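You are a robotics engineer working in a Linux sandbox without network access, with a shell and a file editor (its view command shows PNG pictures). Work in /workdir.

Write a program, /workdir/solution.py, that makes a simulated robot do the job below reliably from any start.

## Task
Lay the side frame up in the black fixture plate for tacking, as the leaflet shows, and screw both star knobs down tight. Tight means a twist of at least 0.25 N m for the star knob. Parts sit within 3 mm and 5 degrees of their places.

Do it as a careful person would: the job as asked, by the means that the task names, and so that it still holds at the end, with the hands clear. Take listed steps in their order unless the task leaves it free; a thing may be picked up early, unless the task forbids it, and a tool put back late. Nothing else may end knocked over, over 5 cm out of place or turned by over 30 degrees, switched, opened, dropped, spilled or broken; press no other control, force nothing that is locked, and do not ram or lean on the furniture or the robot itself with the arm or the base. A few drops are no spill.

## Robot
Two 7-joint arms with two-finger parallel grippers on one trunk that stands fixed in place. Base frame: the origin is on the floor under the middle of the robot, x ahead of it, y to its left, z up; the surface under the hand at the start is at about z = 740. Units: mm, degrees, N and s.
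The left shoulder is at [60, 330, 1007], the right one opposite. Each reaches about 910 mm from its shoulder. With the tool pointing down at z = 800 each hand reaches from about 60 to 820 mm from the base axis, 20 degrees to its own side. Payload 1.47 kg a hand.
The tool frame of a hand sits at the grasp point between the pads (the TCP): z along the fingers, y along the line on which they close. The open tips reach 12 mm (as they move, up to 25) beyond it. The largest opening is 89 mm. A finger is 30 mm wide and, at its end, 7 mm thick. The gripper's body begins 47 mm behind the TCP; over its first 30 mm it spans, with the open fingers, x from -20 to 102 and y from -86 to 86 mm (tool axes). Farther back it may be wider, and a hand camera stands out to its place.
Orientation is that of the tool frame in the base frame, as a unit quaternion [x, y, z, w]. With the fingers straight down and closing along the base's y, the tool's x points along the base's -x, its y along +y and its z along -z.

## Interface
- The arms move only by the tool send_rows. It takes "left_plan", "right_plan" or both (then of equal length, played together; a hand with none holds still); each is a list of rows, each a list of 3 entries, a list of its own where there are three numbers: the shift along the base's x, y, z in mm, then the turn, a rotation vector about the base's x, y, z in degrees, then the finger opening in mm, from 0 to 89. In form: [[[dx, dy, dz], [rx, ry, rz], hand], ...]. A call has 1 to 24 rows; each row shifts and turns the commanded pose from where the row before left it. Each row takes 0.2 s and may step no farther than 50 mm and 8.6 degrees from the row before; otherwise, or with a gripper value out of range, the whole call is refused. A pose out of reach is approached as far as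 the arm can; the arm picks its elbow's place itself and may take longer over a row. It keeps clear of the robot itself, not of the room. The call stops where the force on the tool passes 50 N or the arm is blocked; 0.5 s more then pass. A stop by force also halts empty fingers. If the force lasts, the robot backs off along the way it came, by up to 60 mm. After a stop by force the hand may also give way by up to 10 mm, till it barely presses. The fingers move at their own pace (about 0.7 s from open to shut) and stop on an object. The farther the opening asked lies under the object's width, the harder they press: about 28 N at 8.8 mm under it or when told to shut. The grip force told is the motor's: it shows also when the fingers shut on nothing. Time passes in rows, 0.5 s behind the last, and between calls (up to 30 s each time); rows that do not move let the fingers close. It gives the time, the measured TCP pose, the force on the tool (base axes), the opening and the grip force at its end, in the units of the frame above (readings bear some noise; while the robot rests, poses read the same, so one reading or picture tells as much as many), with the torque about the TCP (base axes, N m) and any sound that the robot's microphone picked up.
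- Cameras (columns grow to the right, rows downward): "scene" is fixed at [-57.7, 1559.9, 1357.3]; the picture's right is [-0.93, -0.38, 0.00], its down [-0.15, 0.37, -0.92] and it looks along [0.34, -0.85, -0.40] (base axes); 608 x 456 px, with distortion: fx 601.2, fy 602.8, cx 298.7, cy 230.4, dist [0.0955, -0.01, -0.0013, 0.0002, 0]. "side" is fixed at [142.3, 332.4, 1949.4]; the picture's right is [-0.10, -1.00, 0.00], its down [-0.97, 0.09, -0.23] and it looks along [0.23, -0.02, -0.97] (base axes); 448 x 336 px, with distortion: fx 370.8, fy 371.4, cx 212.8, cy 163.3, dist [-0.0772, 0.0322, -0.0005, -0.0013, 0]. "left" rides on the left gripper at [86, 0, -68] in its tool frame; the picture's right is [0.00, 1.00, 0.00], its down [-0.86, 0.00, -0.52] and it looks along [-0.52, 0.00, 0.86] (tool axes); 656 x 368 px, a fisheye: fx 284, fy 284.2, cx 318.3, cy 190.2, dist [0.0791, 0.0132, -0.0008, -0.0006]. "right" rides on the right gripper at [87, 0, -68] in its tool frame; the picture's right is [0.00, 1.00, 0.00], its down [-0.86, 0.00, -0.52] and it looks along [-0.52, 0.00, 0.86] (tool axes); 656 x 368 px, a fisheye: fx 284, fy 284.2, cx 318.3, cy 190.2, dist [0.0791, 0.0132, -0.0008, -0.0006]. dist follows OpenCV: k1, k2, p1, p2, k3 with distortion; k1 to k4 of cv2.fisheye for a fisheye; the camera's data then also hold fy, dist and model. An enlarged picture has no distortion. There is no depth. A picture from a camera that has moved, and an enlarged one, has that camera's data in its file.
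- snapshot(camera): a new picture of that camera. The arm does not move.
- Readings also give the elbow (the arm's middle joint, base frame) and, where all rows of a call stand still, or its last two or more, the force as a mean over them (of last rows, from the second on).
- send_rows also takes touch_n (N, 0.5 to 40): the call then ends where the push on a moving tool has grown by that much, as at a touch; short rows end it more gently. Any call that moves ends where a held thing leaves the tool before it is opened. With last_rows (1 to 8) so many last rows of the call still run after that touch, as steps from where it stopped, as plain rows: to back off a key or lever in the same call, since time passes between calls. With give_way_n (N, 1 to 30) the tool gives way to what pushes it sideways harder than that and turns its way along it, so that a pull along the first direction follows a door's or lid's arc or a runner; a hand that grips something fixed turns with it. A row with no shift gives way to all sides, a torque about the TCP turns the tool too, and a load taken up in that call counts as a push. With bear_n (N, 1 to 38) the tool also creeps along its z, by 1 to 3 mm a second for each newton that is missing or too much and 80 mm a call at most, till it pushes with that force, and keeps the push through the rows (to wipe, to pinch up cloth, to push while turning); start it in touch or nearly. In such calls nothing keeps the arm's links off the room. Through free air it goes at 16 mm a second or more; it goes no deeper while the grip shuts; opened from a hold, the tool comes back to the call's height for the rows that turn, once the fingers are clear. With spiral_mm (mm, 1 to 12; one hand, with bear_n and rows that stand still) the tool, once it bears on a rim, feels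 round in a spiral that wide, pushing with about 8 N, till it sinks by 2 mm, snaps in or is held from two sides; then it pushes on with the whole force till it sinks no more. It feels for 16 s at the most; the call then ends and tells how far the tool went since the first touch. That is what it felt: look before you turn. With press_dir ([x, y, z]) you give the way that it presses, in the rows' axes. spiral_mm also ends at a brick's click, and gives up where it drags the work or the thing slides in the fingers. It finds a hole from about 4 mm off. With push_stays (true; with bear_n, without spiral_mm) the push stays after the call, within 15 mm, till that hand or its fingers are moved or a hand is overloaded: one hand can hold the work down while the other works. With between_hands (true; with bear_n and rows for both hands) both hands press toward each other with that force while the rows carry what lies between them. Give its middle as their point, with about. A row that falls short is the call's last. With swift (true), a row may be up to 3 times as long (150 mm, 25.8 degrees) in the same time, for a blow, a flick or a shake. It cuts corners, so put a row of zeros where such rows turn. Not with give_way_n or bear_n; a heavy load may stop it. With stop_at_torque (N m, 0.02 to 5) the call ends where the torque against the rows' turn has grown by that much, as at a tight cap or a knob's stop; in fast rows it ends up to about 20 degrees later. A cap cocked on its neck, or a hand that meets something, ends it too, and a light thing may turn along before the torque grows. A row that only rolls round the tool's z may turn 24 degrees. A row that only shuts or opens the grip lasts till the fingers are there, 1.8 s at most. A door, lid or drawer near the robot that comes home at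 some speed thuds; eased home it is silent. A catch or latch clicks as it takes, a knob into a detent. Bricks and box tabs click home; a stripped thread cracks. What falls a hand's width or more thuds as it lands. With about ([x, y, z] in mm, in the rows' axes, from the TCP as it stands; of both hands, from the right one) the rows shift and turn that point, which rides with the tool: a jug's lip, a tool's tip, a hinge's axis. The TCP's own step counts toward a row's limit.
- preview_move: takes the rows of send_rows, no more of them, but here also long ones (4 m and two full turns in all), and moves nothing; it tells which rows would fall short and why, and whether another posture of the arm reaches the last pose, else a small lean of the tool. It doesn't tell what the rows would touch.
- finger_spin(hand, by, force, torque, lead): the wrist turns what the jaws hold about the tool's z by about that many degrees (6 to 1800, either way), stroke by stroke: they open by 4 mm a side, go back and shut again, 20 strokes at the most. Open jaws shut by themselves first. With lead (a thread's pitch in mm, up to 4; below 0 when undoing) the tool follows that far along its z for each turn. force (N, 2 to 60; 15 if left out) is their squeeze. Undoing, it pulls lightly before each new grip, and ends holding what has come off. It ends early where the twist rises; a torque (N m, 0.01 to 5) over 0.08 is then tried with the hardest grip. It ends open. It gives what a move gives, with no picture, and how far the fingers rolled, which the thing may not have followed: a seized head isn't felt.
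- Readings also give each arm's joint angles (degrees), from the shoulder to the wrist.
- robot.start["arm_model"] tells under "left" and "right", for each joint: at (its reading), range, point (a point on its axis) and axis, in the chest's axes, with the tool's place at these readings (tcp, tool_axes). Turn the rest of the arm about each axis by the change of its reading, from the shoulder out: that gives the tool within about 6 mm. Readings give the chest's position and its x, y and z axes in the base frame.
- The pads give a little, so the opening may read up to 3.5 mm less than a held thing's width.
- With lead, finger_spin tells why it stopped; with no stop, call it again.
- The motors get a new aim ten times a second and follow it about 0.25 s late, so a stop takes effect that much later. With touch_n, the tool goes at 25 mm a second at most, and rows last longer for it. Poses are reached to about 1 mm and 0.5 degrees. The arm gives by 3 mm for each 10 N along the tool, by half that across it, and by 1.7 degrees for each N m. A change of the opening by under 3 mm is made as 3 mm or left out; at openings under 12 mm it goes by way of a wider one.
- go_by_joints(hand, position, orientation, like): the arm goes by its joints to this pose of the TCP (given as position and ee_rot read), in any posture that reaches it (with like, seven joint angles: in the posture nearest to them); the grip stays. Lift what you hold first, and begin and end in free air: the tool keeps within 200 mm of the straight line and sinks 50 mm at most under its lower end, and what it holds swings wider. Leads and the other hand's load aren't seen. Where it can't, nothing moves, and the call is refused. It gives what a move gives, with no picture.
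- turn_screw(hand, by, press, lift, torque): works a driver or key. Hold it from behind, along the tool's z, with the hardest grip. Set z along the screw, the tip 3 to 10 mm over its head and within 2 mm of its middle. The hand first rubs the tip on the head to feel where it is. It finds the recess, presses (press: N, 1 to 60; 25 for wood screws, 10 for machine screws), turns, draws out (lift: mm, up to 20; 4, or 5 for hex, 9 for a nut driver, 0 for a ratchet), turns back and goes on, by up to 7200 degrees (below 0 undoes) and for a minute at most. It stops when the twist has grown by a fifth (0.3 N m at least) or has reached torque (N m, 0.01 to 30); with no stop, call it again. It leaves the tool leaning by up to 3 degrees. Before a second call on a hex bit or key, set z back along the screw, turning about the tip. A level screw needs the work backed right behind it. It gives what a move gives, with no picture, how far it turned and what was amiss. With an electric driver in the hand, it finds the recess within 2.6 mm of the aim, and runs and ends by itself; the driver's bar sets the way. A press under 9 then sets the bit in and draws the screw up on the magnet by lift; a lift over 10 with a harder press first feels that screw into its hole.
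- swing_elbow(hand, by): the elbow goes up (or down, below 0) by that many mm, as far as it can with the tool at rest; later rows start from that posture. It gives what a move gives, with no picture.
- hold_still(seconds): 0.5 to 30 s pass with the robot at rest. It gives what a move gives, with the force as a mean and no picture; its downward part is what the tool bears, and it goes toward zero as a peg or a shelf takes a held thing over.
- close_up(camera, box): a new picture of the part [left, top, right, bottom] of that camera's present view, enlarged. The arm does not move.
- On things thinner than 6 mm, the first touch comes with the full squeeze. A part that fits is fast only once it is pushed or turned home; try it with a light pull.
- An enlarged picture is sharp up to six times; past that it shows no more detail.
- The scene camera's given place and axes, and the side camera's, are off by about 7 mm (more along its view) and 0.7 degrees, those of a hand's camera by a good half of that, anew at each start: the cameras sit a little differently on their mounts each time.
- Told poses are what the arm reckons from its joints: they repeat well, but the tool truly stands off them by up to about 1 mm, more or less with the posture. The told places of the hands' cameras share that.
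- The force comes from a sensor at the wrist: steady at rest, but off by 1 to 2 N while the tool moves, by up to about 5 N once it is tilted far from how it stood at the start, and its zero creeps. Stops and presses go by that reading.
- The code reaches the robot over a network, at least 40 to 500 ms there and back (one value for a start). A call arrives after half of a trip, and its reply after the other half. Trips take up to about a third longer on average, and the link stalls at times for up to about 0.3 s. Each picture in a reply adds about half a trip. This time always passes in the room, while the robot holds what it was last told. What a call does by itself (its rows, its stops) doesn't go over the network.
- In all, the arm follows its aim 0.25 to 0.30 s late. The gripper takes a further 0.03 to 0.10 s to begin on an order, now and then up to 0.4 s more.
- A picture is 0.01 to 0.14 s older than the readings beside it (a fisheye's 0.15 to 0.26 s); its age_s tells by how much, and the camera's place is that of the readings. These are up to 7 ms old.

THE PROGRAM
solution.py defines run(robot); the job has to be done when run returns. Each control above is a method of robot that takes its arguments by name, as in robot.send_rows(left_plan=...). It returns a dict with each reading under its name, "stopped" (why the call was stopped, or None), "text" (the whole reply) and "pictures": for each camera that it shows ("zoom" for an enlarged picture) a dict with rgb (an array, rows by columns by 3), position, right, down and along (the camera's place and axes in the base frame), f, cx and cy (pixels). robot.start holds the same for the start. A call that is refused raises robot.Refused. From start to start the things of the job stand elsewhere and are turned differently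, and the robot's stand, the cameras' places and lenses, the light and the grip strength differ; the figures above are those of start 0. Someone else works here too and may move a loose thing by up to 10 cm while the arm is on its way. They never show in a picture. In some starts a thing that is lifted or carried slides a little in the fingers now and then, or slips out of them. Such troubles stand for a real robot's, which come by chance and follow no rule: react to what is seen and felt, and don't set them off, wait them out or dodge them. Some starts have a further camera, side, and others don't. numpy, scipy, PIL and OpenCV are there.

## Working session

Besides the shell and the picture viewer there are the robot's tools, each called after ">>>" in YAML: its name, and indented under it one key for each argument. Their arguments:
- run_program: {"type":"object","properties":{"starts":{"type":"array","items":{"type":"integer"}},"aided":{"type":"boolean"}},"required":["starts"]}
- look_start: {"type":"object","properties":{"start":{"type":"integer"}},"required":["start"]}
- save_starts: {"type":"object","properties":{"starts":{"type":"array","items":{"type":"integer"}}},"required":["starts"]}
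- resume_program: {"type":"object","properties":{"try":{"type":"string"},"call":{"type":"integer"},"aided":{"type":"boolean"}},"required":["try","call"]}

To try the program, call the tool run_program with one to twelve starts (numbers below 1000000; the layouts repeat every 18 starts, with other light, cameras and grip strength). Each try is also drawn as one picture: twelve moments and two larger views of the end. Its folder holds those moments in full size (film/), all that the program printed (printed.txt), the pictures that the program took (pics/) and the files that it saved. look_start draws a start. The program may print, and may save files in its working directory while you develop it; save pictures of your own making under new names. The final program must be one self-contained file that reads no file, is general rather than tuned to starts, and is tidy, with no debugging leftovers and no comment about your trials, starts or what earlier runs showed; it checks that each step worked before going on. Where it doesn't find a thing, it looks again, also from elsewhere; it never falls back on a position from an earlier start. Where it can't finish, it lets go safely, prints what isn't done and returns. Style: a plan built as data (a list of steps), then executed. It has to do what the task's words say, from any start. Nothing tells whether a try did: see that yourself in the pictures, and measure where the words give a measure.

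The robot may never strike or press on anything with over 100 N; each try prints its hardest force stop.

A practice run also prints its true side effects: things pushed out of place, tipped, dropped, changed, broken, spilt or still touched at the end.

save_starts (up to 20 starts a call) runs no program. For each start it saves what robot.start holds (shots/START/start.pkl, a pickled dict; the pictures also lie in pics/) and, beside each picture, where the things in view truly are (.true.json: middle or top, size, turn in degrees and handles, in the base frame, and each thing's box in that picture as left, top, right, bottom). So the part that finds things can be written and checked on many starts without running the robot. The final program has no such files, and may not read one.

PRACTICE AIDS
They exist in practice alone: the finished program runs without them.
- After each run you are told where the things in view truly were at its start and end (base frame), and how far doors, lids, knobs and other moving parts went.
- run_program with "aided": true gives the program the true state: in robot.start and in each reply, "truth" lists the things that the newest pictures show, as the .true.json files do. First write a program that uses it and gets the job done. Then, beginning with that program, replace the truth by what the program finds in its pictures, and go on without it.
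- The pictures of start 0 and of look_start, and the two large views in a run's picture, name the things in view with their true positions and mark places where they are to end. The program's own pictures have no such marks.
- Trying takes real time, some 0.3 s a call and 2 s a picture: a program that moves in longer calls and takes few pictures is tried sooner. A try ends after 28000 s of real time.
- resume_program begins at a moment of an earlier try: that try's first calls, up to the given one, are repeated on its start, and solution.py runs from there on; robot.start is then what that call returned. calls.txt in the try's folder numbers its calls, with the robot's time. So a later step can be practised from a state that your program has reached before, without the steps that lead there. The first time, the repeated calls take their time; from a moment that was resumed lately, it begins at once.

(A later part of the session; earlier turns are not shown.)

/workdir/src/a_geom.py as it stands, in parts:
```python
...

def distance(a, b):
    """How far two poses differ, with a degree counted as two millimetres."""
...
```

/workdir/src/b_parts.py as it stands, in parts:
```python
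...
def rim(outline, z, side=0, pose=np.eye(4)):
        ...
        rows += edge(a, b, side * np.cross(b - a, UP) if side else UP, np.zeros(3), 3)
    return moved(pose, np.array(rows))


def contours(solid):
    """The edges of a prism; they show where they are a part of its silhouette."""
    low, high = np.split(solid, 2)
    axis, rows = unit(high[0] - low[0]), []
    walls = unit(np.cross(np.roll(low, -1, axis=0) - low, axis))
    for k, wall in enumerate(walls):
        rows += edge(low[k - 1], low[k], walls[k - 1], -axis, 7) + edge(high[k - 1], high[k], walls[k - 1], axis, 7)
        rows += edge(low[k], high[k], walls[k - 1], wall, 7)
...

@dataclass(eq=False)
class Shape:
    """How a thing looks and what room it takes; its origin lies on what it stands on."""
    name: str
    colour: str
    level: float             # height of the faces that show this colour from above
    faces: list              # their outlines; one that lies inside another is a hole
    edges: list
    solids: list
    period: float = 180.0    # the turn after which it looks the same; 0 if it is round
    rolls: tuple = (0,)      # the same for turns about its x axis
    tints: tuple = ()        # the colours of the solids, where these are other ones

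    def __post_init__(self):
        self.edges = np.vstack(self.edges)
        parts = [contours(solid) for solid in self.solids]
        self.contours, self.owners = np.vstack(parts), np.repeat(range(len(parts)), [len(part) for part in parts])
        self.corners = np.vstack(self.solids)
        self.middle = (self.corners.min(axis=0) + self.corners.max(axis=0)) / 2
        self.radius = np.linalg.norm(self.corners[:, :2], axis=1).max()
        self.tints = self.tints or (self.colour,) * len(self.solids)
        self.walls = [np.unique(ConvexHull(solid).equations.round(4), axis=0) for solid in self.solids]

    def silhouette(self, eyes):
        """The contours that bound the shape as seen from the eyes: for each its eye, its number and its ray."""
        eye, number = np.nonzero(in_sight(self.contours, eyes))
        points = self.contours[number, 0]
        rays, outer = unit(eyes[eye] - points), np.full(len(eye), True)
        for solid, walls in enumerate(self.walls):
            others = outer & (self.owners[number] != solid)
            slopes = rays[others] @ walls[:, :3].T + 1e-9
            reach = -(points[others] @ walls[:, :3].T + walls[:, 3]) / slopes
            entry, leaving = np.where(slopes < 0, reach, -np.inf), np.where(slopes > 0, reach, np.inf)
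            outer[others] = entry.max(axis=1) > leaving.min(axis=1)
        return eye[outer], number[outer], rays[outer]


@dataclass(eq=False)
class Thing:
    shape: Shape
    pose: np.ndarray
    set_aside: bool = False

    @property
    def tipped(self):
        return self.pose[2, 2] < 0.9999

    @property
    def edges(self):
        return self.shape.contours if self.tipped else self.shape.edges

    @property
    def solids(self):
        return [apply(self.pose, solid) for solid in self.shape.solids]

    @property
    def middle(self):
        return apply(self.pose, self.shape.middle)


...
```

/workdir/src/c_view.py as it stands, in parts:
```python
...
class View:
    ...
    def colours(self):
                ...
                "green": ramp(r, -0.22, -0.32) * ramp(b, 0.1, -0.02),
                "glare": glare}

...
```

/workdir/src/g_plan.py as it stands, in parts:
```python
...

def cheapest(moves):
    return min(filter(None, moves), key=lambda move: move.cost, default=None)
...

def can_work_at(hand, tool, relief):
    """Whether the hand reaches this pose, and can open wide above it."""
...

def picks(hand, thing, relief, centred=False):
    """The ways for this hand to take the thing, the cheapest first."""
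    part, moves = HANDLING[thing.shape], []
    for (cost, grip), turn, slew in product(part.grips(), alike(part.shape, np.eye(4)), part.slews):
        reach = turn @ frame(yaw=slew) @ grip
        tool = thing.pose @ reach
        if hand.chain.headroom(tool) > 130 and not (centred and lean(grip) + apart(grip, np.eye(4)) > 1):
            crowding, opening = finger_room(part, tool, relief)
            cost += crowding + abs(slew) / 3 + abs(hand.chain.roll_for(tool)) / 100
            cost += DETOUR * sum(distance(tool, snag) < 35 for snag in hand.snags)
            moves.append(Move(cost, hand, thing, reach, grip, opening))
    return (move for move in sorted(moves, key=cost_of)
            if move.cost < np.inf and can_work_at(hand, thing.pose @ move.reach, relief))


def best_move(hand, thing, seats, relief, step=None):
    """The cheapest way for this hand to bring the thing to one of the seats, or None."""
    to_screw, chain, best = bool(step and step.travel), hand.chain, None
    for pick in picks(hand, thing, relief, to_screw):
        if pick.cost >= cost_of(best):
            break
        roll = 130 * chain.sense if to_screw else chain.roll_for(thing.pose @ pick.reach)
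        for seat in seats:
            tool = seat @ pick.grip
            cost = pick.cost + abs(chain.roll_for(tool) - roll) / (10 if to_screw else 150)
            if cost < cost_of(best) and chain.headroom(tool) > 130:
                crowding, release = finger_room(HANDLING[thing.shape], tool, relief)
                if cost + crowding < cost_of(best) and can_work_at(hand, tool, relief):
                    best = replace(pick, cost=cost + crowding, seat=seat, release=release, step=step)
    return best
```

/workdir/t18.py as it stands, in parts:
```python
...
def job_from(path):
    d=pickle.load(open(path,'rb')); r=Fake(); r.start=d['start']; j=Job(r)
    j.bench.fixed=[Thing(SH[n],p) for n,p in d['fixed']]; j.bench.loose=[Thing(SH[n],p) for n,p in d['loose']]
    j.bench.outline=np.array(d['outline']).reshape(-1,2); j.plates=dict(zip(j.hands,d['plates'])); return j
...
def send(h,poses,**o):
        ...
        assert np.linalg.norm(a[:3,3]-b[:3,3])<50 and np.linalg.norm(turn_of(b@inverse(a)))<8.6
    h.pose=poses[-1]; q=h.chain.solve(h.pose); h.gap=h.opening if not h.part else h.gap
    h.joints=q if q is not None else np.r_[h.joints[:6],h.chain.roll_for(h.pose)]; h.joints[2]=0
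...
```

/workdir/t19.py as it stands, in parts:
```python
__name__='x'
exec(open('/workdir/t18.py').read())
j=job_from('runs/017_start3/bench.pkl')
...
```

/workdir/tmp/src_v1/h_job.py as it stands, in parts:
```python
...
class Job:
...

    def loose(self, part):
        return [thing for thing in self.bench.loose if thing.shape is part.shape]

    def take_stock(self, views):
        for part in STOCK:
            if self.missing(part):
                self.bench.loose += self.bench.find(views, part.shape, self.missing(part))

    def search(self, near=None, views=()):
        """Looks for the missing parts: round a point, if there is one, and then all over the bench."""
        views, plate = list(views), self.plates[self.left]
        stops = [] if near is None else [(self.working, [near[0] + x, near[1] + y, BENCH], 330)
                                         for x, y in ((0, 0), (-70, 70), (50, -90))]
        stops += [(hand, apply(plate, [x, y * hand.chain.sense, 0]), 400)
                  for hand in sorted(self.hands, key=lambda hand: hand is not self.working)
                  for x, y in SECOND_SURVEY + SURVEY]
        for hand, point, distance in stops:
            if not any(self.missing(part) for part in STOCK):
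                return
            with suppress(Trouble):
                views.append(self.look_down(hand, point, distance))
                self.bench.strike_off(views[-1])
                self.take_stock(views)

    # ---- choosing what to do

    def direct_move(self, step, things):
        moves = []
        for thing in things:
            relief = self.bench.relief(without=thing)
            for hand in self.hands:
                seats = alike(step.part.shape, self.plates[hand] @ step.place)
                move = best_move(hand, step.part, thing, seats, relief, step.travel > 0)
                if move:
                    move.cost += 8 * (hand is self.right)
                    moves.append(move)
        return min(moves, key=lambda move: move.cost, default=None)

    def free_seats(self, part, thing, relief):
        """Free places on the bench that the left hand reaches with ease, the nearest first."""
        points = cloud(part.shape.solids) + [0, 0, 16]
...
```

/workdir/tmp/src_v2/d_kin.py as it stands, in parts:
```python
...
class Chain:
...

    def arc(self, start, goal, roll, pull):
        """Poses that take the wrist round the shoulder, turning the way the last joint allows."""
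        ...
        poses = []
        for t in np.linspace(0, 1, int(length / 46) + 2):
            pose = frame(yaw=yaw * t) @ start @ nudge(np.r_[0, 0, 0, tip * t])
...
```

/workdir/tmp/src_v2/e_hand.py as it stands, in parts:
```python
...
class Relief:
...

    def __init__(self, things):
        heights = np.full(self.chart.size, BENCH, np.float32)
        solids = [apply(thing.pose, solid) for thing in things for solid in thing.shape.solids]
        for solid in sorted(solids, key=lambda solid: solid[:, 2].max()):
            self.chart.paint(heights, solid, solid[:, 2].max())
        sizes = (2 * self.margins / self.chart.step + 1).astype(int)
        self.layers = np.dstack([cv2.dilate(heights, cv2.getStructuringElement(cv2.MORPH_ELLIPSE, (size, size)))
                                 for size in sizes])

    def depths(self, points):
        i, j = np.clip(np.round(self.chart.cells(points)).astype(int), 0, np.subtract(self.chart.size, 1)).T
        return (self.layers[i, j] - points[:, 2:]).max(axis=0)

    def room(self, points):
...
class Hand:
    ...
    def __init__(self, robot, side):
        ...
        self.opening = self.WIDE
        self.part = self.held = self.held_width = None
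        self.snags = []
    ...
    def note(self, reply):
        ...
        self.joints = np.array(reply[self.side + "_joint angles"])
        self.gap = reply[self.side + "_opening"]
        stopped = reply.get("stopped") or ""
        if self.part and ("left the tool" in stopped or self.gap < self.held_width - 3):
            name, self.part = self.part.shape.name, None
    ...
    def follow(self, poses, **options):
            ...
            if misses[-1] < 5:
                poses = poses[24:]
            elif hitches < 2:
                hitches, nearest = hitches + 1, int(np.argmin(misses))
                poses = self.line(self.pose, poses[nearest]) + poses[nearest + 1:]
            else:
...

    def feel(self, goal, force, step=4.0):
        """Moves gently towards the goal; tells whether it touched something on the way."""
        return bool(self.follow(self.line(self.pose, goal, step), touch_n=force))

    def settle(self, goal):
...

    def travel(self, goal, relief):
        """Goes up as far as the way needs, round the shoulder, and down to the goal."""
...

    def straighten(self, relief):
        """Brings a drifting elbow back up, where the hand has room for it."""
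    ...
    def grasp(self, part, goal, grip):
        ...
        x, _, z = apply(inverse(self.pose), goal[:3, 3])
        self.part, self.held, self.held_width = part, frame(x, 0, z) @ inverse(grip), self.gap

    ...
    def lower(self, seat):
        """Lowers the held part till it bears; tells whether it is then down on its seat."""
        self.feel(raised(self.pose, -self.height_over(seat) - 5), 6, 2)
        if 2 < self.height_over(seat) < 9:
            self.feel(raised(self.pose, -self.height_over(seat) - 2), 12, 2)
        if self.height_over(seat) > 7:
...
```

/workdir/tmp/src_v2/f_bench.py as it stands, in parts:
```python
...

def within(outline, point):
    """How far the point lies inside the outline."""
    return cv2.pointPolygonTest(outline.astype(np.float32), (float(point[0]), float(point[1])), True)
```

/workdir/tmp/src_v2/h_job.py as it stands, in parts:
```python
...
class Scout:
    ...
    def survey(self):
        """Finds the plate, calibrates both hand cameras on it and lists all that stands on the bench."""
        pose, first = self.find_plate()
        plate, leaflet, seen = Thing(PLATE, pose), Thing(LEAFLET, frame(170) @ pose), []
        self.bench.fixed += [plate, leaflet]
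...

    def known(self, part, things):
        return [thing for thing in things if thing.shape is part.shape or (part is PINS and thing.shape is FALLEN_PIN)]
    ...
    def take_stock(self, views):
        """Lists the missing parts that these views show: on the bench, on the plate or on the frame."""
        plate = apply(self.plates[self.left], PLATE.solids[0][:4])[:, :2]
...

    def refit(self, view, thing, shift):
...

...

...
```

View /workdir/tmp/a.png

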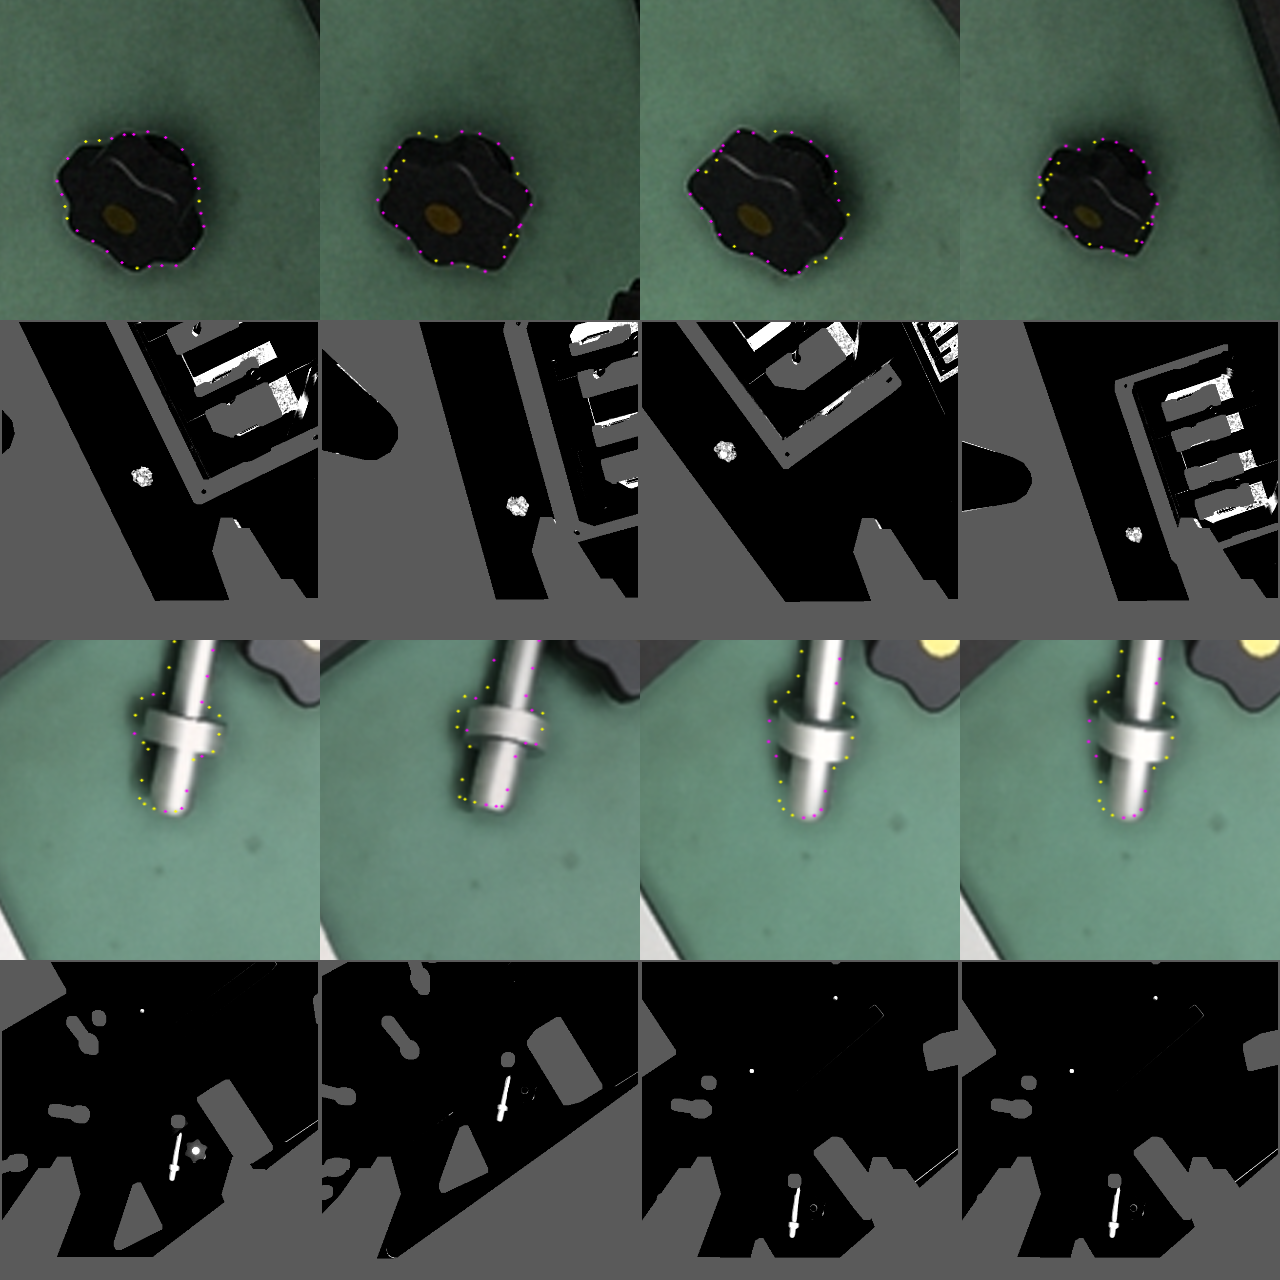

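```bash
cd /workdir && git init -q 2>/dev/null; mv src/f_bench.py src/g_bench.py && mv src/g_plan.py src/h_plan.py && mv src/h_job.py src/i_job.py && cat > src/f_tipped.py <<'E'


# ---------------------------------------------------------------- parts that have fallen

def strangeness(view, things, outline, colour):
    """How much each pixel looks like an unknown thing of this colour; NaN where that cannot be told."""
    unsure, other, bench = range(3)
    expected = np.full(view.clear.shape, unsure, np.uint8)
    view.paint(expected, np.c_[outline, np.full(len(outline), BENCH)], bench)
    solids = [pair for thing in things for pair in zip(thing.solids, thing.shape.tints)]
    for solid, tint in sorted(solids, key=lambda pair: pair[0][:, 2].max()):
        view.paint(expected, solid, unsure)
        if tint != colour:
            view.paint(expected, solid[solid[:, 2] > solid[:, 2].max() - 3], other)
    expected = cv2.erode(expected, np.ones((7, 7), np.uint8))
    off_green = (1 - view.colours["green"]) * (1 if colour == "dark" else 0.7 * view.colours["lit"])
    mask = np.maximum(view.colours[colour], off_green * (expected == bench))
    return np.where((expected != unsure) & (view.clear > 0), mask, np.nan).astype(np.float32)


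def blurred(mask, size):
    known = ~np.isnan(mask)
    total, weight = (cv2.GaussianBlur(image, (0, 0), size) for image in (np.nan_to_num(mask), np.float32(known)))
    return np.where(known, total / np.maximum(weight, 0.5), np.nan)


def look_up(view, image, points):
    column, row = np.moveaxis(np.clip(view.project(points) + 0.5, 0, len(image) - 1).astype(int), -1, 0)
    return image[row, column]


def strange_points(views, masks, relief, centre, reach):
    """Points just above the known things round the centre, and how strange all the views find them."""
    steps = np.arange(-reach, reach, 4.0)
    points = np.array(np.meshgrid(centre[0] + steps, centre[1] + steps, np.arange(5, 50, 10.0))).reshape(3, -1).T
    points[:, 2] += relief.height(points)
    values = np.array([look_up(view, blurred(mask, 3), points) for view, mask in zip(views, masks)])
    return points, np.nansum(values, axis=0) / np.maximum(np.sum(values >= 0, axis=0), 0.7 * len(views))


def outline_match(views, masks, shape, poses, depth):
    """For each pose, how much of its silhouette the pictures bear out at this depth, and how long it is."""
    points, stretches, fronts, backs = np.moveaxis(shape.contours, 1, 0)
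    borne, length = np.zeros((2, len(poses)))
    for view, mask in zip(views, masks):
        p, e, rays = shape.silhouette(apply_each(inverse(poses), view.pose[None, :3, 3])[:, 0])
        across = np.cross(stretches[e], rays)
        outward = depth * unit(across) * np.sign(np.sum(across * (fronts + backs)[e], axis=1, keepdims=True))
        sides = apply_each(poses[p], np.stack([points[e] - outward, points[e] + outward], axis=1))
        image = np.dstack([blurred(mask, 0.6 * depth * view.scale(poses[0])), view.tone, view.clear])
        values = look_up(view, image, sides)
        step, weight = values[:, 0] - values[:, 1], np.linalg.norm(across, axis=1) * values[:, :, 4].min(axis=1)
        contrast = np.linalg.norm(step[:, 1:4], axis=1)
        borne += np.bincount(p, (np.nan_to_num(step[:, 0]) + contrast / (contrast + 30)) / 2 * weight, len(poses))
        length += np.bincount(p, weight, len(poses))
    return borne, length


def fit_any_pose(views, masks, shape, relief, centre):
    """The pose in which a thing of this shape best explains the masks, and how sure that is (0 to 1).

    Random poses through the strange points are bred on, with ever smaller changes.
    """
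    random, middle = np.random.default_rng(0), frame(*shape.middle)
    body = random.choice(shape.contours[:, 0], 120)
    arms = np.linalg.norm(np.cross(np.eye(3)[:, None], body - shape.middle), axis=2).max(axis=1)

    def judged(poses, depth):
        points = apply_each(poses, body)
        gaps = (points[..., 2] - relief.height(points)).min(axis=1) + 1
        poses[:, 2, 3] -= np.minimum(gaps, 0)
        borne, length = outline_match(views, masks, shape, poses, depth)
        return borne * (1 - np.clip(gaps - 3, 0, 100) / 150) - length * 0.3 / max(depth / 2, 1)

    seeds, strange = strange_points(views, masks, relief, centre, arms.max() + 40)
    weights = strange.astype(float) ** 6 + 1e-12
    poses = np.tile(np.eye(4), (20000, 1, 1))
    poses[:, :3, :3] = Rotation.from_quat(random.normal(size=(len(poses), 4))).as_matrix()
    heights = np.ptp(apply_each(poses, shape.corners)[..., 2], axis=1)
    poses = poses[np.argsort(heights - random.exponential(25, len(poses)))[:4000]]
    poses[:, :3, 3] = (random.choice(seeds, len(poses), p=weights / weights.sum())
                       - apply_each(poses, random.choice(body, (len(poses), 1)))[:, 0])
    poses = poses[np.argsort(-judged(poses, 5))[:24]]
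    for depth in np.geomspace(6, 0.9, 30):
        changes = random.normal(size=(len(poses) * 40, 6)) * depth * np.r_[1.5, 1.5, 1.5, np.degrees(2 / arms)]
        changes *= random.random(changes.shape) < 0.5
        changes[::40] = 0
        brood = np.repeat(poses, 40, axis=0) @ middle @ nudge(changes) @ inverse(middle)
        scores = judged(brood, depth).reshape(-1, 40)
        best = np.argsort(-scores.max(axis=1))[:max(6, len(poses) - 1)]
        poses = brood[40 * best + scores.argmax(axis=1)[best]]
    borne, length = outline_match(views, masks, shape, poses[:1], 1.5)
    poses = [poses[0] @ middle @ frame(roll=roll) @ inverse(middle) for roll in shape.rolls]
    return max(poses, key=lambda pose: pose[2, 2]), borne[0] / max(length[0], 1)
E
python3 - <<'E'
from ed import sub
# ---- parts
sub('b_parts.py','''    set_aside: bool = False

    @property
    def tipped(self):
        return self.pose[2, 2] < 0.9999

    @property
    def edges(self):
        return self.shape.contours if self.tipped else self.shape.edges

    @property
    def solids(self):
        return [apply(self.pose, solid) for solid in self.shape.solids]

    @property
    def middle(self):
        return apply(self.pose, self.shape.middle)
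''','''    tipped: bool = False     # it does not stand flat on the bench or the plate
    set_aside: bool = False

    @property
    def solids(self):
        return [apply(self.pose, solid) for solid in self.shape.solids]
''')
sub('c_view.py','''                "glare": glare}''','''                "lit": ramp(np.exp(g), 45, 75),
                "glare": glare}''')
# ---- arms
sub('d_kin.py','''    def arc(self, start, goal, roll, pull):''','''    def arc(self, start, goal, roll, pull, step):''')
sub('d_kin.py','''int(length / 46) + 2''','''int(length / step) + 2''')
sub('e_hand.py','''    def __init__(self, things):
        heights = np.full(self.chart.size, BENCH, np.float32)
        solids = [apply(thing.pose, solid) for thing in things for solid in thing.shape.solids]
        for solid in sorted(solids, key=lambda solid: solid[:, 2].max()):
''','''    def __init__(self, things, outline):
        self.outline, heights = outline, np.full(self.chart.size, BENCH, np.float32)
        for solid in sorted((solid for thing in things for solid in thing.solids), key=lambda solid: solid[:, 2].max()):
''')
sub('e_hand.py','''    def depths(self, points):
        i, j = np.clip(np.round(self.chart.cells(points)).astype(int), 0, np.subtract(self.chart.size, 1)).T
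        return (self.layers[i, j] - points[:, 2:]).max(axis=0)
''','''        self.cores = cv2.erode(heights, np.ones((5, 5), np.uint8))

    def cells(self, points):
        cells = np.clip(np.round(self.chart.cells(points)).astype(int), 0, np.subtract(self.chart.size, 1))
        return cells[..., 0], cells[..., 1]

    def height(self, points):
        """The height of what is surely under each point."""
        return self.cores[self.cells(points)]

    def depths(self, points):
        return (self.layers[self.cells(points)] - points[:, 2:]).max(axis=0)
''')
sub('e_hand.py','''                                 for size in sizes])

        self.cores''','''                                 for size in sizes])
        self.cores''')
sub('e_hand.py','''        self.part = self.held = self.held_width = None''','''        self.part = self.held = None''')
sub('e_hand.py','''        self.gap = reply[self.side + "_opening"]
''','''        self.gap, self.force = reply[self.side + "_opening"], np.linalg.norm(reply[self.side + "_wrist_force"])
''')
sub('e_hand.py','''self.gap < self.held_width - 3):''','''self.gap < self.opening + 1.2):''')
sub('e_hand.py','''        self.part, self.held, self.held_width = part, frame(x, 0, z) @ inverse(grip), self.gap''','''        self.part, self.held = part, frame(x, 0, z) @ inverse(grip)''')
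sub('e_hand.py','''                poses = poses[24:]
            elif hitches < 2:''','''                poses = poses[24:]
            elif self.force > 7:
                return "it bears on something"
            elif hitches < 2:''')
sub('e_hand.py','''    def feel(self, goal, force, step=4.0):
        """Moves gently towards the goal; tells whether it touched something on the way."""
        return bool(self.follow(self.line(self.pose, goal, step), touch_n=force))
''','''    def feel(self, goals, force, step=4.0):
        """Moves gently through the goals, till it touches something."""
        legs = zip([self.pose] + goals, goals)
        self.follow([pose for start, goal in legs for pose in self.line(start, goal, step)], touch_n=force)
''')
a=open('src/e_hand.py').read()
i=a.index('    def travel('); k=a.index('    def straighten(')
a=a[:i]+'''    def route(self, goal, relief, pull):
        """A way round the shoulder with its cost, or None.

        An empty hand stays high. A part is carried low, slowly and away from the bench's edges.
        """
        poses, body = self.chain.arc(self.pose, goal, self.joints[6], pull, 30 if self.part else 46), self.body()
        needs = np.array([relief.lift(apply(pose, body)) for pose in poses])
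        rooms = np.array([self.chain.headroom(pose) for pose in poses])
        heights = np.array([pose[2, 3] for pose in poses])
        if np.any((np.maximum(needs, 0) > rooms)[1:]) or needs.max() > 280:
            return None
        if self.part:
            floors, count = heights + needs, np.arange(len(poses))
            floors[[0, -1]] = np.maximum(floors, heights)[[0, -1]]
            floors = np.max(floors - 25 * np.maximum(np.abs(count - count[:, None]) - 1, 0), axis=1)
            risk = 3 * np.mean([max(0, 80 - within(relief.outline, pose[:3, 3])) for pose in poses])
        else:
            floors, risk = np.maximum(heights, np.max((heights + needs)[needs > 0], initial=BENCH)), 0
        lifts = np.minimum(floors - heights, np.maximum(rooms, 0))
        return floors.mean() + risk + abs(pull) / 4, [raised(pose, lift) for pose, lift in zip(poses, lifts)]

    def travel(self, goal, relief):
        """Goes up as far as the way needs, round the shoulder, and down to the goal."""
        routes = [self.route(goal, relief, pull) for pull in (0, 60, -60, 130, -130, 200)]
        if not any(routes):
            raise Trouble(f"the {self.side} hand has no free way")
        _, poses = min(filter(None, routes), key=lambda route: route[0])
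        up = self.line(self.pose, poses[0], 30) + poses[:1] if poses[0][2, 3] > self.pose[2, 3] + 1 else []
        down = poses[-1:] + self.line(poses[-1], goal, 30) if poses[-1][2, 3] > goal[2, 3] + 1 else []
        self.drive(up + poses[1:] + down)

'''+a[k:]
a=a.replace('''        self.feel(raised(self.pose, -self.height_over(seat) - 5), 6, 2)''','''        self.feel([raised(self.pose, -self.height_over(seat) - 5)], 6, 2)''')
a=a.replace('''self.feel(raised(self.pose, -self.height_over(seat) - 2), 12, 2)''','''self.feel([raised(self.pose, -self.height_over(seat) - 2)], 12, 2)''')
open('src/e_hand.py','w').write(a)
sub('a_geom.py','''def distance(a, b):''','''def within(outline, point):
    """How far the point lies inside the outline."""
    return cv2.pointPolygonTest(outline.astype(np.float32), (float(point[0]), float(point[1])), True)


def distance(a, b):''')
E
cat > src/g_bench.py <<'E'


# ---------------------------------------------------------------- the bench

class Bench:
    """What is known to stand where."""

    def __init__(self, hands):
        self.fixed = [Thing(COLUMN, frame(*hand.chain.shoulder[:2], BENCH)) for hand in hands]
        self.loose = []
        self.leads = []  # points near which a missing part was last known to be
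        self.outline = None

    def relief(self, without=(), adding=()):
        return Relief([thing for thing in (*self.fixed, *self.loose, *adding) if thing not in without], self.outline)

    def map_outline(self, views):
        chart = Chart([100, -800], [1100, 1100], 4)
        green = ndimage.binary_opening(chart.picture(views, "green", BENCH)[0] > 0.6, iterations=3)
        labels, _ = ndimage.label(green)
        top = np.argwhere(labels == np.argmax(np.bincount(labels[green])))
        self.outline = cv2.convexHull((chart.low + chart.step * top).astype(np.float32))[:, 0]

    def forget(self, thing):
        self.fixed, self.loose = ([other for other in things if other is not thing]
                                  for things in (self.fixed, self.loose))

    def strike_off(self, view):
        """Forgets the loose things that ought to be in plain view, but are not there; tells whether it did."""
        count = len(self.loose)
        for thing in self.loose:
            edges, ray = thing.shape.edges, unit(view.pose[:3, 3] - thing.pose[:3, 3])
            if not thing.tipped and ray[2] > 0.8 and support([view], edges, thing.pose)[1] > 0.55:
                if support([view], edges, fit([view], edges, thing.pose, leeway(thing.shape, 5)))[0] < 0.4:
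                    self.forget(thing)
                    self.leads.append(thing.pose[:3, 3])
        return len(self.loose) < count

    def find(self, views, shape, count, outline, base):
        """Up to count things of this shape, not yet known, that stand freely within the outline at this height."""
        chart = Chart(outline.min(axis=0) - 60, outline.max(axis=0) + 60, 2)
        taken = [solid for thing in self.fixed + self.loose for solid in thing.solids if solid[:, 2].max() > base + 2]
        peaks = [pose for _, pose in candidates(views, shape, chart, base, taken) if within(outline, pose[:3, 3]) > -15]
        results = [examine(views, shape, pose) for pose in peaks[:count + 6]]
        found = []
        for sureness, pose in sorted(results, key=lambda result: -result[0]):
            if sureness > 0.55 and len(found) < count:
                if self.relief(adding=found).height(apply(pose, shape.edges[:, 0])).max() < base + 2:
                    found.append(Thing(shape, pose))
        return found

    def masks(self, views, shape):
        return [strangeness(view, self.fixed + self.loose, self.outline, shape.tints[0]) for view in views]

    def strange_spot(self, view, shape, centre, but):
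        """Where the view most plainly shows something unknown of the shape's colour, or None."""
        points, strange = strange_points([view], self.masks([view], shape), self.relief(), centre, 300)
        points, strange = points[::5], strange[::5] - np.linalg.norm(points[::5, :2] - centre[:2], axis=1) / 1500
        for spot in but:
            strange[np.linalg.norm(points[:, :2] - spot[:2], axis=1) < 45] = 0
        return points[np.argmax(strange)] if strange.max() > 0.45 else None

    def find_fallen(self, views, shape, spot):
        """The thing of this shape that lies about the spot in any pose, or None."""
        pose, sureness = fit_any_pose(views, self.masks(views, shape), shape, self.relief(), spot)
        if sureness < 0.33:
            return None
        flat = frame(*pose[:2, 3], BENCH, heading(pose))
        is_flat = np.linalg.norm(apply(pose, shape.corners) - apply(flat, shape.corners), axis=1).max() < 4
        return Thing(shape, flat) if is_flat else Thing(shape, pose, tipped=True)
E
python3 - <<'E'
a=open('/workdir/src/h_plan.py').read()
i=a.index('@dataclass(eq=False)\nclass Part:'); k=a.index('@dataclass(eq=False)\nclass Step:')
a=a[:i]+'''@dataclass(eq=False)
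class Part:
    """How a kind of part is taken where it stands flat."""
    shape: Shape
    width: float           # between the pads
    spots: list            # (cost, x, y, height of the fingertips, yaw of the tool) in its own frame
    tilts: tuple
    entry: float = 0.0     # how far above its place it first meets the pin, stud or hole
    gives: tuple = ()      # (cost, yaw, roll): turns that the shutting fingers may give it

    @cached_property
    def grips(self):
        """(cost, the tool's pose in the part's frame, the part's pose when it is set down); the first is wanted."""
        grips, back = [], frame(z=15 - fingertip(self.width))
        for (cost, x, y, low, yaw), tilt in product(self.spots, self.tilts):
            z = low + 15 * (np.cos(np.radians(tilt)) + abs(np.sin(np.radians(tilt))))
            grips.append((cost + abs(tilt) / 3 + 3 * (tilt < 0), pointing_down(x, y, z, yaw, tilt) @ back, np.eye(4)))
        return grips

    def reaches(self, grip):
        """The poses from which the shutting fingers bring the part into this grip, each with a cost."""
        tip = frame(*apply(grip, [0, 0, fingertip(self.width)]), heading(grip))
        for cost, yaw, roll in ((0, 0, 0), *self.gives):
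            lift = (self.width / 2 + 10) * abs(np.sin(np.radians(roll)))
            yield cost, frame(z=lift, yaw=yaw) @ tip @ frame(roll=roll) @ inverse(tip) @ grip


@dataclass(eq=False)
class Pinch(Part):
    """How a part is taken where it lies tipped; a spot is (cost, x, y, z, yaw, roll) between the pads."""
    depths: tuple = (12, 7, 3)

    @cached_property
    def grips(self):
        grips, points, tip = [], cloud(self.shape.solids), fingertip(self.width)
        hand = hand_cloud(self.width, self.width + 6)
        for (cost, *spot, yaw, roll), tilt, depth in product(self.spots, self.tilts, self.depths):
            grip = frame(*spot, yaw, roll=roll) @ DOWN @ frame(pitch=tilt) @ frame(z=depth - tip)
            x, y, z = apply(inverse(grip), points).T
            if np.any((abs(x) < 17) & (z < tip + 1) & (abs(y) > self.width / 2 + 2.5) | (abs(x) < 115) & (z < -42)):
                continue
            slant = np.degrees(np.arccos(np.clip(-grip[2, 2], -1, 1)))
            for left in np.maximum(slant - np.array([52, 41, 30]), 0):
                rest = nudge(np.r_[0, 0, 0, left * unit(np.cross(UP, grip[:3, 2]))])
                rest = raised(rest, -apply(rest, self.shape.corners)[:, 2].min())
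                if apply(rest @ grip, hand)[:, 2].min() > 1.5:
                    grips.append((cost + max(self.depths) - depth + slant / 8 + left + 10 * (left > 0), grip, rest))
                    break
        return grips


def along(low, *offsets):
    """Spots along a part's x axis; a positive offset leaves its middle on the camera's side."""
    return [(cost, offset, 0, low, 0) for cost, offset in ((0, 0), *offsets)]


def across(z, offsets=(0,), yaws=(0,), rolls=(0,)):
    return [(abs(x) / 3, x, 0, z, yaw, roll) for x, yaw, roll in product(offsets, yaws, rolls)]


ROLLS = ((14, 0, 10), (14, 0, -10))
PINS = Part(PIN, 10, [(0, 0, 0, 38, 0), (3, 0, 0, 47, 0)], (0, 15, -15, 27, -27, 38), 18)
RAILS = Part(RAIL, 40, along(18, (8, 15), (8, -15)), (0, 12, -12, 24), 58, ROLLS)
TUBES = Part(TUBE, 40, along(20, (1, -22), (2, 22), (6, -36)), (0, 12, -12, 24, -24), 40, ROLLS)
GUSSETS = Part(GUSSET, 4, [(abs(y) / 5, 31.9, y, 5.5, yaw) for y in (0, 15, -15) for yaw in (90, -90)],
               (0, 10, -10, 20, -20), 18)
BARS = Part(BAR, 22, along(2.5, (8, 18), (10, -18), (18, 35), (35, 55)), (0, 10, -10, 20, -20, 30, 40), 36, ROLLS)
COLLARS = Part(COLLAR, 25, along(2.5, (4, 7), (4, -7), (12, 10), (12, -10)), (0, 10, -10, 19, -19, -27), 22, ROLLS)
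KNOBS = Part(KNOB, 38.3, along(4, (4, 6), (4, -6)), (0, 10, -10, 20, -20, -28), 0,
             ((4, 12, 0), (4, -12, 0), (7, 22, 0), (7, -22, 0)))
HANDLING = {part.shape: part for part in (PINS, RAILS, TUBES, GUSSETS, BARS, COLLARS, KNOBS)}

ALL_ROUND = tuple(range(-170, 180, 10))
PINCHES = [Pinch(PIN, 22, across(22), ALL_ROUND),
           Pinch(PIN, 10, [(z / 8, 0, 0, z, 0, 0) for z in (45, 55, 70)], ALL_ROUND),
           Pinch(RAIL, 40, across(20, (0, 20, -20, 40, -40), rolls=(0, 90)), ALL_ROUND, depths=(4, -2, -8)),
           Pinch(TUBE, 40, across(20, (0, 20, -20, 40, -40), rolls=(0, 90)), ALL_ROUND, depths=(4, -2, -8)),
           Pinch(GUSSET, 4, [(abs(y) / 5, 31.9, y, 18, yaw, 0) for y in (0, 20, -20) for yaw in (90, -90)], ALL_ROUND),
           Pinch(BAR, 22, across(7, (0, 20, -20, 40, -40, 60, -60)), ALL_ROUND, depths=(8, 4, 1)),
           Pinch(BAR, 14, across(7, (0, 20, -20, 40, -40), rolls=(90,)), ALL_ROUND, depths=(4, 0, -4)),
           Pinch(COLLAR, 25, across(6), ALL_ROUND),
           Pinch(KNOB, 40, across(17, yaws=(0, 30)), ALL_ROUND)]


'''+a[k:]
i=a.index('@dataclass\nclass Move:'); k=a.index('def cheapest')
a=a[:i]+'''@dataclass
class Move:
    """One way to take a thing and bring it to a seat."""
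    cost: float
    hand: Hand
    thing: Thing
    part: Part
    reach: np.ndarray         # the tool's pose in the thing's frame, as it lies
    grip: np.ndarray          # the same, once it is held
    opening: float
    seat: np.ndarray          # the thing's pose when it is let go; for a mere pick, relative to what it stands on
    release: float = 0.0
    step: Step = None         # the step that it completes, unless it only sets the thing aside


'''+a[k:]
i=a.index('def picks(')
a=a[:i]+'''def picks(hand, thing, relief, centred=False):
    """The ways for this hand to take the thing, the cheapest first."""
    shape, moves = thing.shape, []
    parts = [part for part in PINCHES if part.shape is shape] if thing.tipped else [HANDLING[shape]]
    grips = [(part, cost + extra, reach, grip, rest) for part in parts for cost, grip, rest in part.grips
             for extra, reach in part.reaches(grip)
             if not (centred and lean(grip) + apart(grip, np.eye(4)) > 1)
             and rest[2, 2] > min(0.999, thing.pose[2, 2] + 0.3)]
    for (part, cost, reach, grip, rest), turn in product(grips, alike(shape, np.eye(4))):
        tool = thing.pose @ turn @ reach
        if tool[2, 2] < -0.52 and abs(tool[2, 1]) < 0.45 and hand.chain.headroom(tool) > 130:
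            crowding, opening = finger_room(part, tool, relief)
            cost += crowding + abs(hand.chain.roll_for(tool)) / 100
            cost += thing.tipped * (lean(tool) / 8 + 30 * abs(tool[2, 1]))
            cost += DETOUR * sum(distance(tool, snag) < 35 for snag in hand.snags)
            moves.append(Move(cost, hand, thing, part, turn @ reach, grip, opening, rest))
    return (move for move in sorted(moves, key=cost_of)
            if move.cost < np.inf and can_work_at(hand, thing.pose @ move.reach, relief))


def best_move(hand, thing, places, relief, step=None):
    """The cheapest way for this hand to bring the thing to one of the places, or None."""
    to_screw, chain, best = bool(step and step.travel), hand.chain, None
    for pick in islice(picks(hand, thing, relief, to_screw), 400):
        if pick.cost >= cost_of(best):
            break
        roll = 130 * chain.sense if to_screw else chain.roll_for(thing.pose @ pick.reach)
        for place in places:
            seat = place @ pick.seat
            tool = seat @ pick.grip
            cost = pick.cost + abs(chain.roll_for(tool) - roll) / (10 if to_screw else 150)
            if cost < cost_of(best) and chain.headroom(tool) > 130:
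                crowding, release = finger_room(pick.part, tool, relief)
                if cost + crowding < cost_of(best) and can_work_at(hand, tool, relief):
                    best = replace(pick, cost=cost + crowding, seat=seat, release=release, step=step)
    return best
'''
open('/workdir/src/h_plan.py','w').write(a)

a=open('/workdir/src/i_job.py').read()
def rep(old,new):
    global a
    assert a.count(old)==1,(a.count(old),old)
    a=a.replace(old,new)
def cut(s,e,new):
    global a
    i=a.index(s); k=a.index(e,i); a=a[:i]+new+a[k:]
rep('''        pose, first = self.find_plate()
''','''        for hand in self.hands:
            hand.straighten(self.bench.relief())
        pose, first = self.find_plate()
''')
cut('    def known(self','    def refit(','''    def loose(self, part):
        return [thing for thing in self.bench.loose if thing.shape is part.shape]

    def missing(self):
        """How many parts of each kind are not accounted for."""
        shapes = [thing.shape for thing in self.bench.fixed + self.bench.loose]
        counts = {part.shape: count - shapes.count(part.shape) for part, count in STOCK.items()}
        return {shape: count for shape, count in counts.items() if count}

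    def plate_outline(self):
        return apply(self.plates[self.left], PLATE.solids[0][:4])[:, :2]

    def strays(self):
        """The loose things that lie tipped or on the plate."""
        return [thing for thing in self.bench.loose if thing.tipped or thing.pose[2, 3] > BENCH + 1]

    def take_stock(self, views):
        """Lists the missing parts that these views show standing on the bench or on the plate."""
        for outline, base in ((self.bench.outline, BENCH), (self.plate_outline(), PLATE_TOP)):
            for shape, count in self.missing().items():
                self.bench.loose += self.bench.find(views, shape, count, outline, base)

    def nearest_hand(self, point):
        return min(self.hands, key=lambda hand: abs(hand.chain.polar(point)[1] - 450) - 150 * (hand is self.working))

    def look_round(self, shape, spot):
        """Looks at something strange from several sides, and lists it if it is a thing of this shape."""
        hand, views = self.nearest_hand(spot), []
        for twist, tilt in ((300, 0), (180, 0), (180, 31), (60, 0)):
            with suppress(Trouble):
                views.append(self.look_down(hand, spot, 230 + shape.radius, twist, tilt))
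        thing = len(views) > 1 and self.bench.find_fallen(views, shape, spot)
        if thing:
            self.bench.loose.append(thing)

    def search(self):
        """Looks for the missing parts where they were last, and then all over the bench.

        It breaks off at a stray part, since that may lie on the others.
        """
        bench, visited = self.bench, []
        stops = [(self.nearest_hand(lead), np.r_[lead[:2], BENCH]) for lead in bench.leads[::-1]]
        stops += [(hand, apply(self.plates[self.left], [x, y * hand.chain.sense, 0]))
                  for hand in sorted(self.hands, key=lambda hand: hand is not self.working)
                  for x, y in SECOND_SURVEY + SURVEY]
        for hand, point in stops:
            if not self.missing() or self.strays():
                break
            with suppress(Trouble):
                view = self.look_down(hand, point, 380)
                self.take_stock([view])
                bench.strike_off(view)
                for shape in 2 * list(self.missing()):
                    if shape in self.missing() and not self.strays():
                        spot = bench.strange_spot(view, shape, point, [at for seen, at in visited if seen is shape])
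                        if spot is not None:
                            visited.append((shape, spot))
                            self.look_round(shape, spot)
        if not (self.missing() and self.strays()):
            bench.leads.clear()

''')
rep('''        if self.bench.strike_off(view):
            raise Lost(f"something near the {shape.name} has been moved", thing.pose)''','''        if self.bench.strike_off(view):
            raise Trouble(f"something near the {shape.name} has been moved")''')
rep('''        if thing.shape is not step.part.shape:
            return None''','''        if thing.tipped or thing.shape is not step.part.shape:
            return None''')
rep('''(_, grip) = cloud(part.shape.solids) + [0, 0, 16], next(part.grips())''','''grip = cloud(part.shape.solids) + [0, 0, 16], part.grips[0][1]''')
rep('''apply(seat, part.shape.solids[0]))''','''apply(seat, part.shape.corners))''')
rep('''within(self.bench.outline, corner) > 30 for''','''within(self.bench.outline, corner) > 50 for''')
cut('    def aside_move(','    def ease(','''    def aside_move(self, thing):
        """Sets a thing down where it is easy to take; a tipped one is turned as far upright as the hand can."""
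        seats = self.free_seats(HANDLING[thing.shape], thing)
        move = self.move_to(thing, lambda hand: seats)
        return move and replace(move, cost=move.cost + DETOUR)

''')
rep('''        plate = apply(self.plates[self.left], PLATE.solids[0][:4])[:, :2]
        for thing in self.bench.loose:''','''        plate = self.plate_outline()
        for thing in self.bench.loose:''')
rep('''            if near and step in earlier and thing.shape is not FALLEN_PIN:''','''            if near and step in earlier and not thing.tipped:''')
cut('    def pick(self','    def check(','''    def pick(self, move):
        hand, thing, relief = self.use(move.hand), move.thing, self.bench.relief()
        hand.snags.append(thing.pose @ move.reach)
        near = backed_off(thing.pose @ move.reach)
        rise = max(30, relief.lift(apply(near, hand_cloud(Hand.WIDE, move.opening))))
        hand.travel(raised(near, rise), relief)
        if not thing.tipped:
            self.refit(hand.look(), thing, 4)
        goal = thing.pose @ move.reach
        hand.move(raised(backed_off(goal), rise))
        hand.set_fingers(move.opening)
        hand.feel([backed_off(goal), goal], 8)
        if hand.pose[2, 3] > goal[2, 3] + 3:
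            if thing.tipped:
                self.bench.forget(thing)
            raise Lost(f"the fingers met something on their way to the {thing.shape.name}", goal)
        hand.settle(goal)
        self.bench.forget(thing)
        hand.grasp(move.part, goal, move.grip)

    def put(self, hand, seat, entry):
        """Brings the held part over its seat and feels it home."""
        hand.travel(hand.holding_at(raised(seat, entry + 22)), self.bench.relief())
        for _ in range(3):
            over = hand.holding_at(raised(seat, entry + 10))
            hand.move(over)
            hand.settle(over)
            if hand.lower(seat):
                return
            if entry:
                hand.feel_round()
                if hand.lower(seat):
                    return
            hand.move(raised(hand.pose, entry + 14 - hand.height_over(seat)), 10)
        raise Trouble(f"the {hand.part.shape.name} did not go home")

    def lay(self, hand, seat, release):
        """Sets the held part down on the bench."""
        shape = hand.part.shape
        hand.travel(hand.holding_at(raised(seat, 35)), self.bench.relief())
        hand.feel([hand.holding_at(raised(seat, -10))], 5, 3)
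        if lean(seat) < 1:
            self.bench.loose.append(Thing(shape, seat, set_aside=True))
        else:
            self.bench.leads.append(seat[:3, 3])
        hand.release(release)
        hand.snags.clear()
        hand.rise(self.bench.relief(adding=[Thing(shape, seat)]))

    def let_go(self, move):
        """Leaves the held part in its place; a knob is first screwed down."""
        hand, step, thing = move.hand, move.step, Thing(move.thing.shape, move.seat)
        self.bench.fixed.append(thing)
        self.placed[step] = thing, hand
        if step.travel:
            thing.pose = self.plates[hand] @ raised(step.place, -step.travel)
            hand.screw_down((thing.pose @ move.grip)[2, 3])
            self.tight.add(step)
        hand.release(move.release)
        hand.snags.clear()
        hand.rise(self.bench.relief())

    def fetch(self, step):
        """Makes one move towards having the step's part in its place."""
        if self.bench.leads or not self.loose(step.part):
            self.search()
        move = self.next_move(step)
        if move and not move.thing.tipped:
            self.inspect(move)
            move = self.choose(step, [move.thing]) if move.step else self.aside_move(move.thing)
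        if not move:
            raise Trouble(f"no {step.part.shape.name} can be taken")
        self.pick(move)
        move.hand.rise(self.bench.relief())
        if move.step:
            self.put(move.hand, move.seat, step.part.entry)
            self.let_go(move)
        else:
            self.lay(move.hand, move.seat, move.release)

''')
rep('''        return move


class Job''','''        return move

    def next_move(self, step):
        """Strays come first, then what the frame would hem in, then the step's own part."""
        move = self.choose(step, self.strays())
        hemmed_in = not move and self.hemmed_in_later(step)
        return move or hemmed_in and self.aside_move(hemmed_in) or self.choose(step, self.loose(step.part))


class Job''')
rep('hand.feel(hand.holding_at(seat), 10, 1)','hand.feel([hand.holding_at(seat)], 10, 1)')
cut('    def set_down(','    def free_hand(','''    def set_down(self, hand):
        """Lays what the hand holds on a free place of the bench."""
        part, grip, relief = hand.part, inverse(hand.held), self.bench.relief()
        _, _, rest = min(part.grips, key=lambda known: distance(known[1], grip))
        hand.rise(relief)
        for place in self.free_seats(HANDLING[part.shape], Thing(part.shape, hand.pose @ hand.held)):
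            crowding, release = finger_room(part, raised(place @ rest @ grip, 6), relief)
            if crowding < DETOUR and can_work_at(hand, place @ rest @ grip, relief):
                self.lay(hand, place @ rest, release)
                return
        raise Trouble(f"there is no place to set the {part.shape.name} down")

''')
cut('    def carry_out(','    def stand_clear(','''    def carry_out(self, step):
        for _ in range(14):
            try:
                self.free_hand()
                if step not in self.placed:
                    self.fetch(step)
                if step in self.placed and self.check(step):
                    return
            except Trouble as trouble:
                print(f"{step}: {trouble}")
                if isinstance(trouble, Lost):
                    self.bench.leads.append(trouble.where)
        raise Trouble(f"too many tries at the {step}")

''')
open('/workdir/src/i_job.py','w').write(a)
from ed import sub
sub('h_plan.py','''def can_work_at(''','''def backed_off(tool):
    """The pose just above the tool's from which it can come down without moving across the pads."""
    way = UP - tool[2, 1] * tool[:3, 1]
    return frame(*25 * way / way[2]) @ tool


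def can_work_at(''')
E
python3 - <<'E'
import sys; sys.path.insert(0,'/workdir')
from ed import sub
sub('z_debug.py','''{p.shape.name: j.missing(p) for p in STOCK if j.missing(p)})''','''{s.name: n for s, n in j.missing().items()})''')
sub('z_debug.py','''repr(_state["text"][:260]))''','''repr(_state["text"][-200:]))''')
sub('z_debug.py','''_run = run
''','''def _truth(r):
    tr = r.get("truth")
    if isinstance(tr, dict): tr = tr.get("things", tr)
    return tr
_look = Hand.look
class _Spy:
    def __init__(s, r): s.__dict__["r"] = r
    def __getattr__(s, n):
        f = getattr(s.r, n)
        if n != "close_up": return f
        def g(**k):
            r = f(**k); _state["truth"] = _truth(r); return r
        return g
_fallen = open("fallen.pkl", "wb")
_any = fit_any_pose
def _ff(b, views, shape, spot): _state["things"] = [(t.shape.name, t.pose) for t in b.fixed + b.loose]; _state["outline"] = b.outline
_wrap(Bench, "find_fallen", _ff)
def fit_any_pose(views, masks, shape, relief, centre):
    pose, s = _any(views, masks, shape, relief, centre)
    mid = apply(pose, shape.middle); tr = _state.get("truth") or []
    t = min(tr, key=lambda t: np.linalg.norm(np.array(t["centre"]) - mid), default={})
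    dbg("ANY", shape.name, [v.number for v in views], "spot", centre, "sure", round(s, 2), "mid", mid, "z", pose[:3, 2], "truth", t.get("name"), t.get("centre"), t.get("tilt"))
    _pk.dump((shape.name, [v.number for v in views], centre, _state["things"], _state["outline"], pose, s, tr), _fallen); _fallen.flush()
    return pose, s
DROP = 0.0
_rng = np.random.default_rng()
_dropped = set()
_drive2 = Hand.drive
def _dd(h, poses):
    key = _state.get("step")
    if h.part and len(poses) > 6 and key not in _dropped and _tb.extract_stack(limit=2)[0].name == "travel":
        _dropped.add(key)
        if _rng.random() < DROP:
            legs = zip([h.pose] + poses, poses); poses = [p for a, b in legs for p in h.line(a, b)]
            n = int(_rng.integers(1, len(poses))); name = h.part.shape.name
            if n > 8: _drive2(h, poses[:n - 8]); poses = poses[n - 8:]; n = 8
            seq = poses[:n + 2]; w = h.part.width
            rows = [[(b[:3, 3] - a[:3, 3]).tolist(), turn_of(b @ inverse(a)).tolist(), float(h.opening if k < n - 2 else w + 8)] for k, (a, b) in enumerate(zip([h.pose] + seq, seq))]
            h.part = None; h.opening = w + 8
            h.note(h.robot.send_rows(**{h.side + "_plan": rows}))
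            dbg("INJECTED", name, _p(h.pose))
            raise Lost(f"the {name} was dropped for a test", h.pose)
    _drive2(h, poses)
Hand.drive = _dd
_wrap(Job, "carry_out", lambda j, s: _state.update(step=s))
_run = run
''')
sub('z_debug.py','''    try: _run(robot)''','''    try: _run(_Spy(robot))''')
E
cat build.sh; ./build.sh; python3 - <<'E'
s=open('/workdir/t18.py').read()
s=s.replace("h.pose=poses[-1]; q=","h.force=0; h.pose=poses[-1]; q=").replace("j.bench.fixed=[Thing(SH[n],p) for n,p in d['fixed']]","j.bench.fixed=[Thing(SH[n],p) for n,p in d['fixed']]")
open('/workdir/t18.py','w').write(s)
E
(python3 t18.py 017_start3 > tmp/o1 2>&1 &  python3 t18.py 017_start2 > tmp/o2 2>&1; wait); cat tmp/o1 tmp/o2
```

```text
#!/bin/bash
# build.sh [final] : concatenates src/ into solution.py
cd /workdir
if [ "$1" = final ]; then cat src/[a-y]_*.py > solution.py; else cat src/[a-z]_*.py > solution.py; fi
mkdir -p tmp/b && cd tmp/b && python3 -c "import runpy; runpy.run_path('/workdir/solution.py')" && wc -l /workdir/solution.py
1827 /workdir/solution.py
017_start3
   clamp bar left direct 50.9 [547  27 773  -2  14] 28 [535 187 843 180  10]
   collar left direct 22.8 [416 380 771   0  10] 36 [550 192 854 -45   0]
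  time 129
017_start2
   gusset right direct 10.6 [231 236 770 -80   0] 15 [399 133 843 135   0]
   collar right direct 16.1 [314 330 767   0   0] 36 [450 190 854 -15   0]
   star knob right ASIDE 25.7 [266 349 770 -88  10] 49.3 [ 274  124  770 -120   10]
  time 146
```

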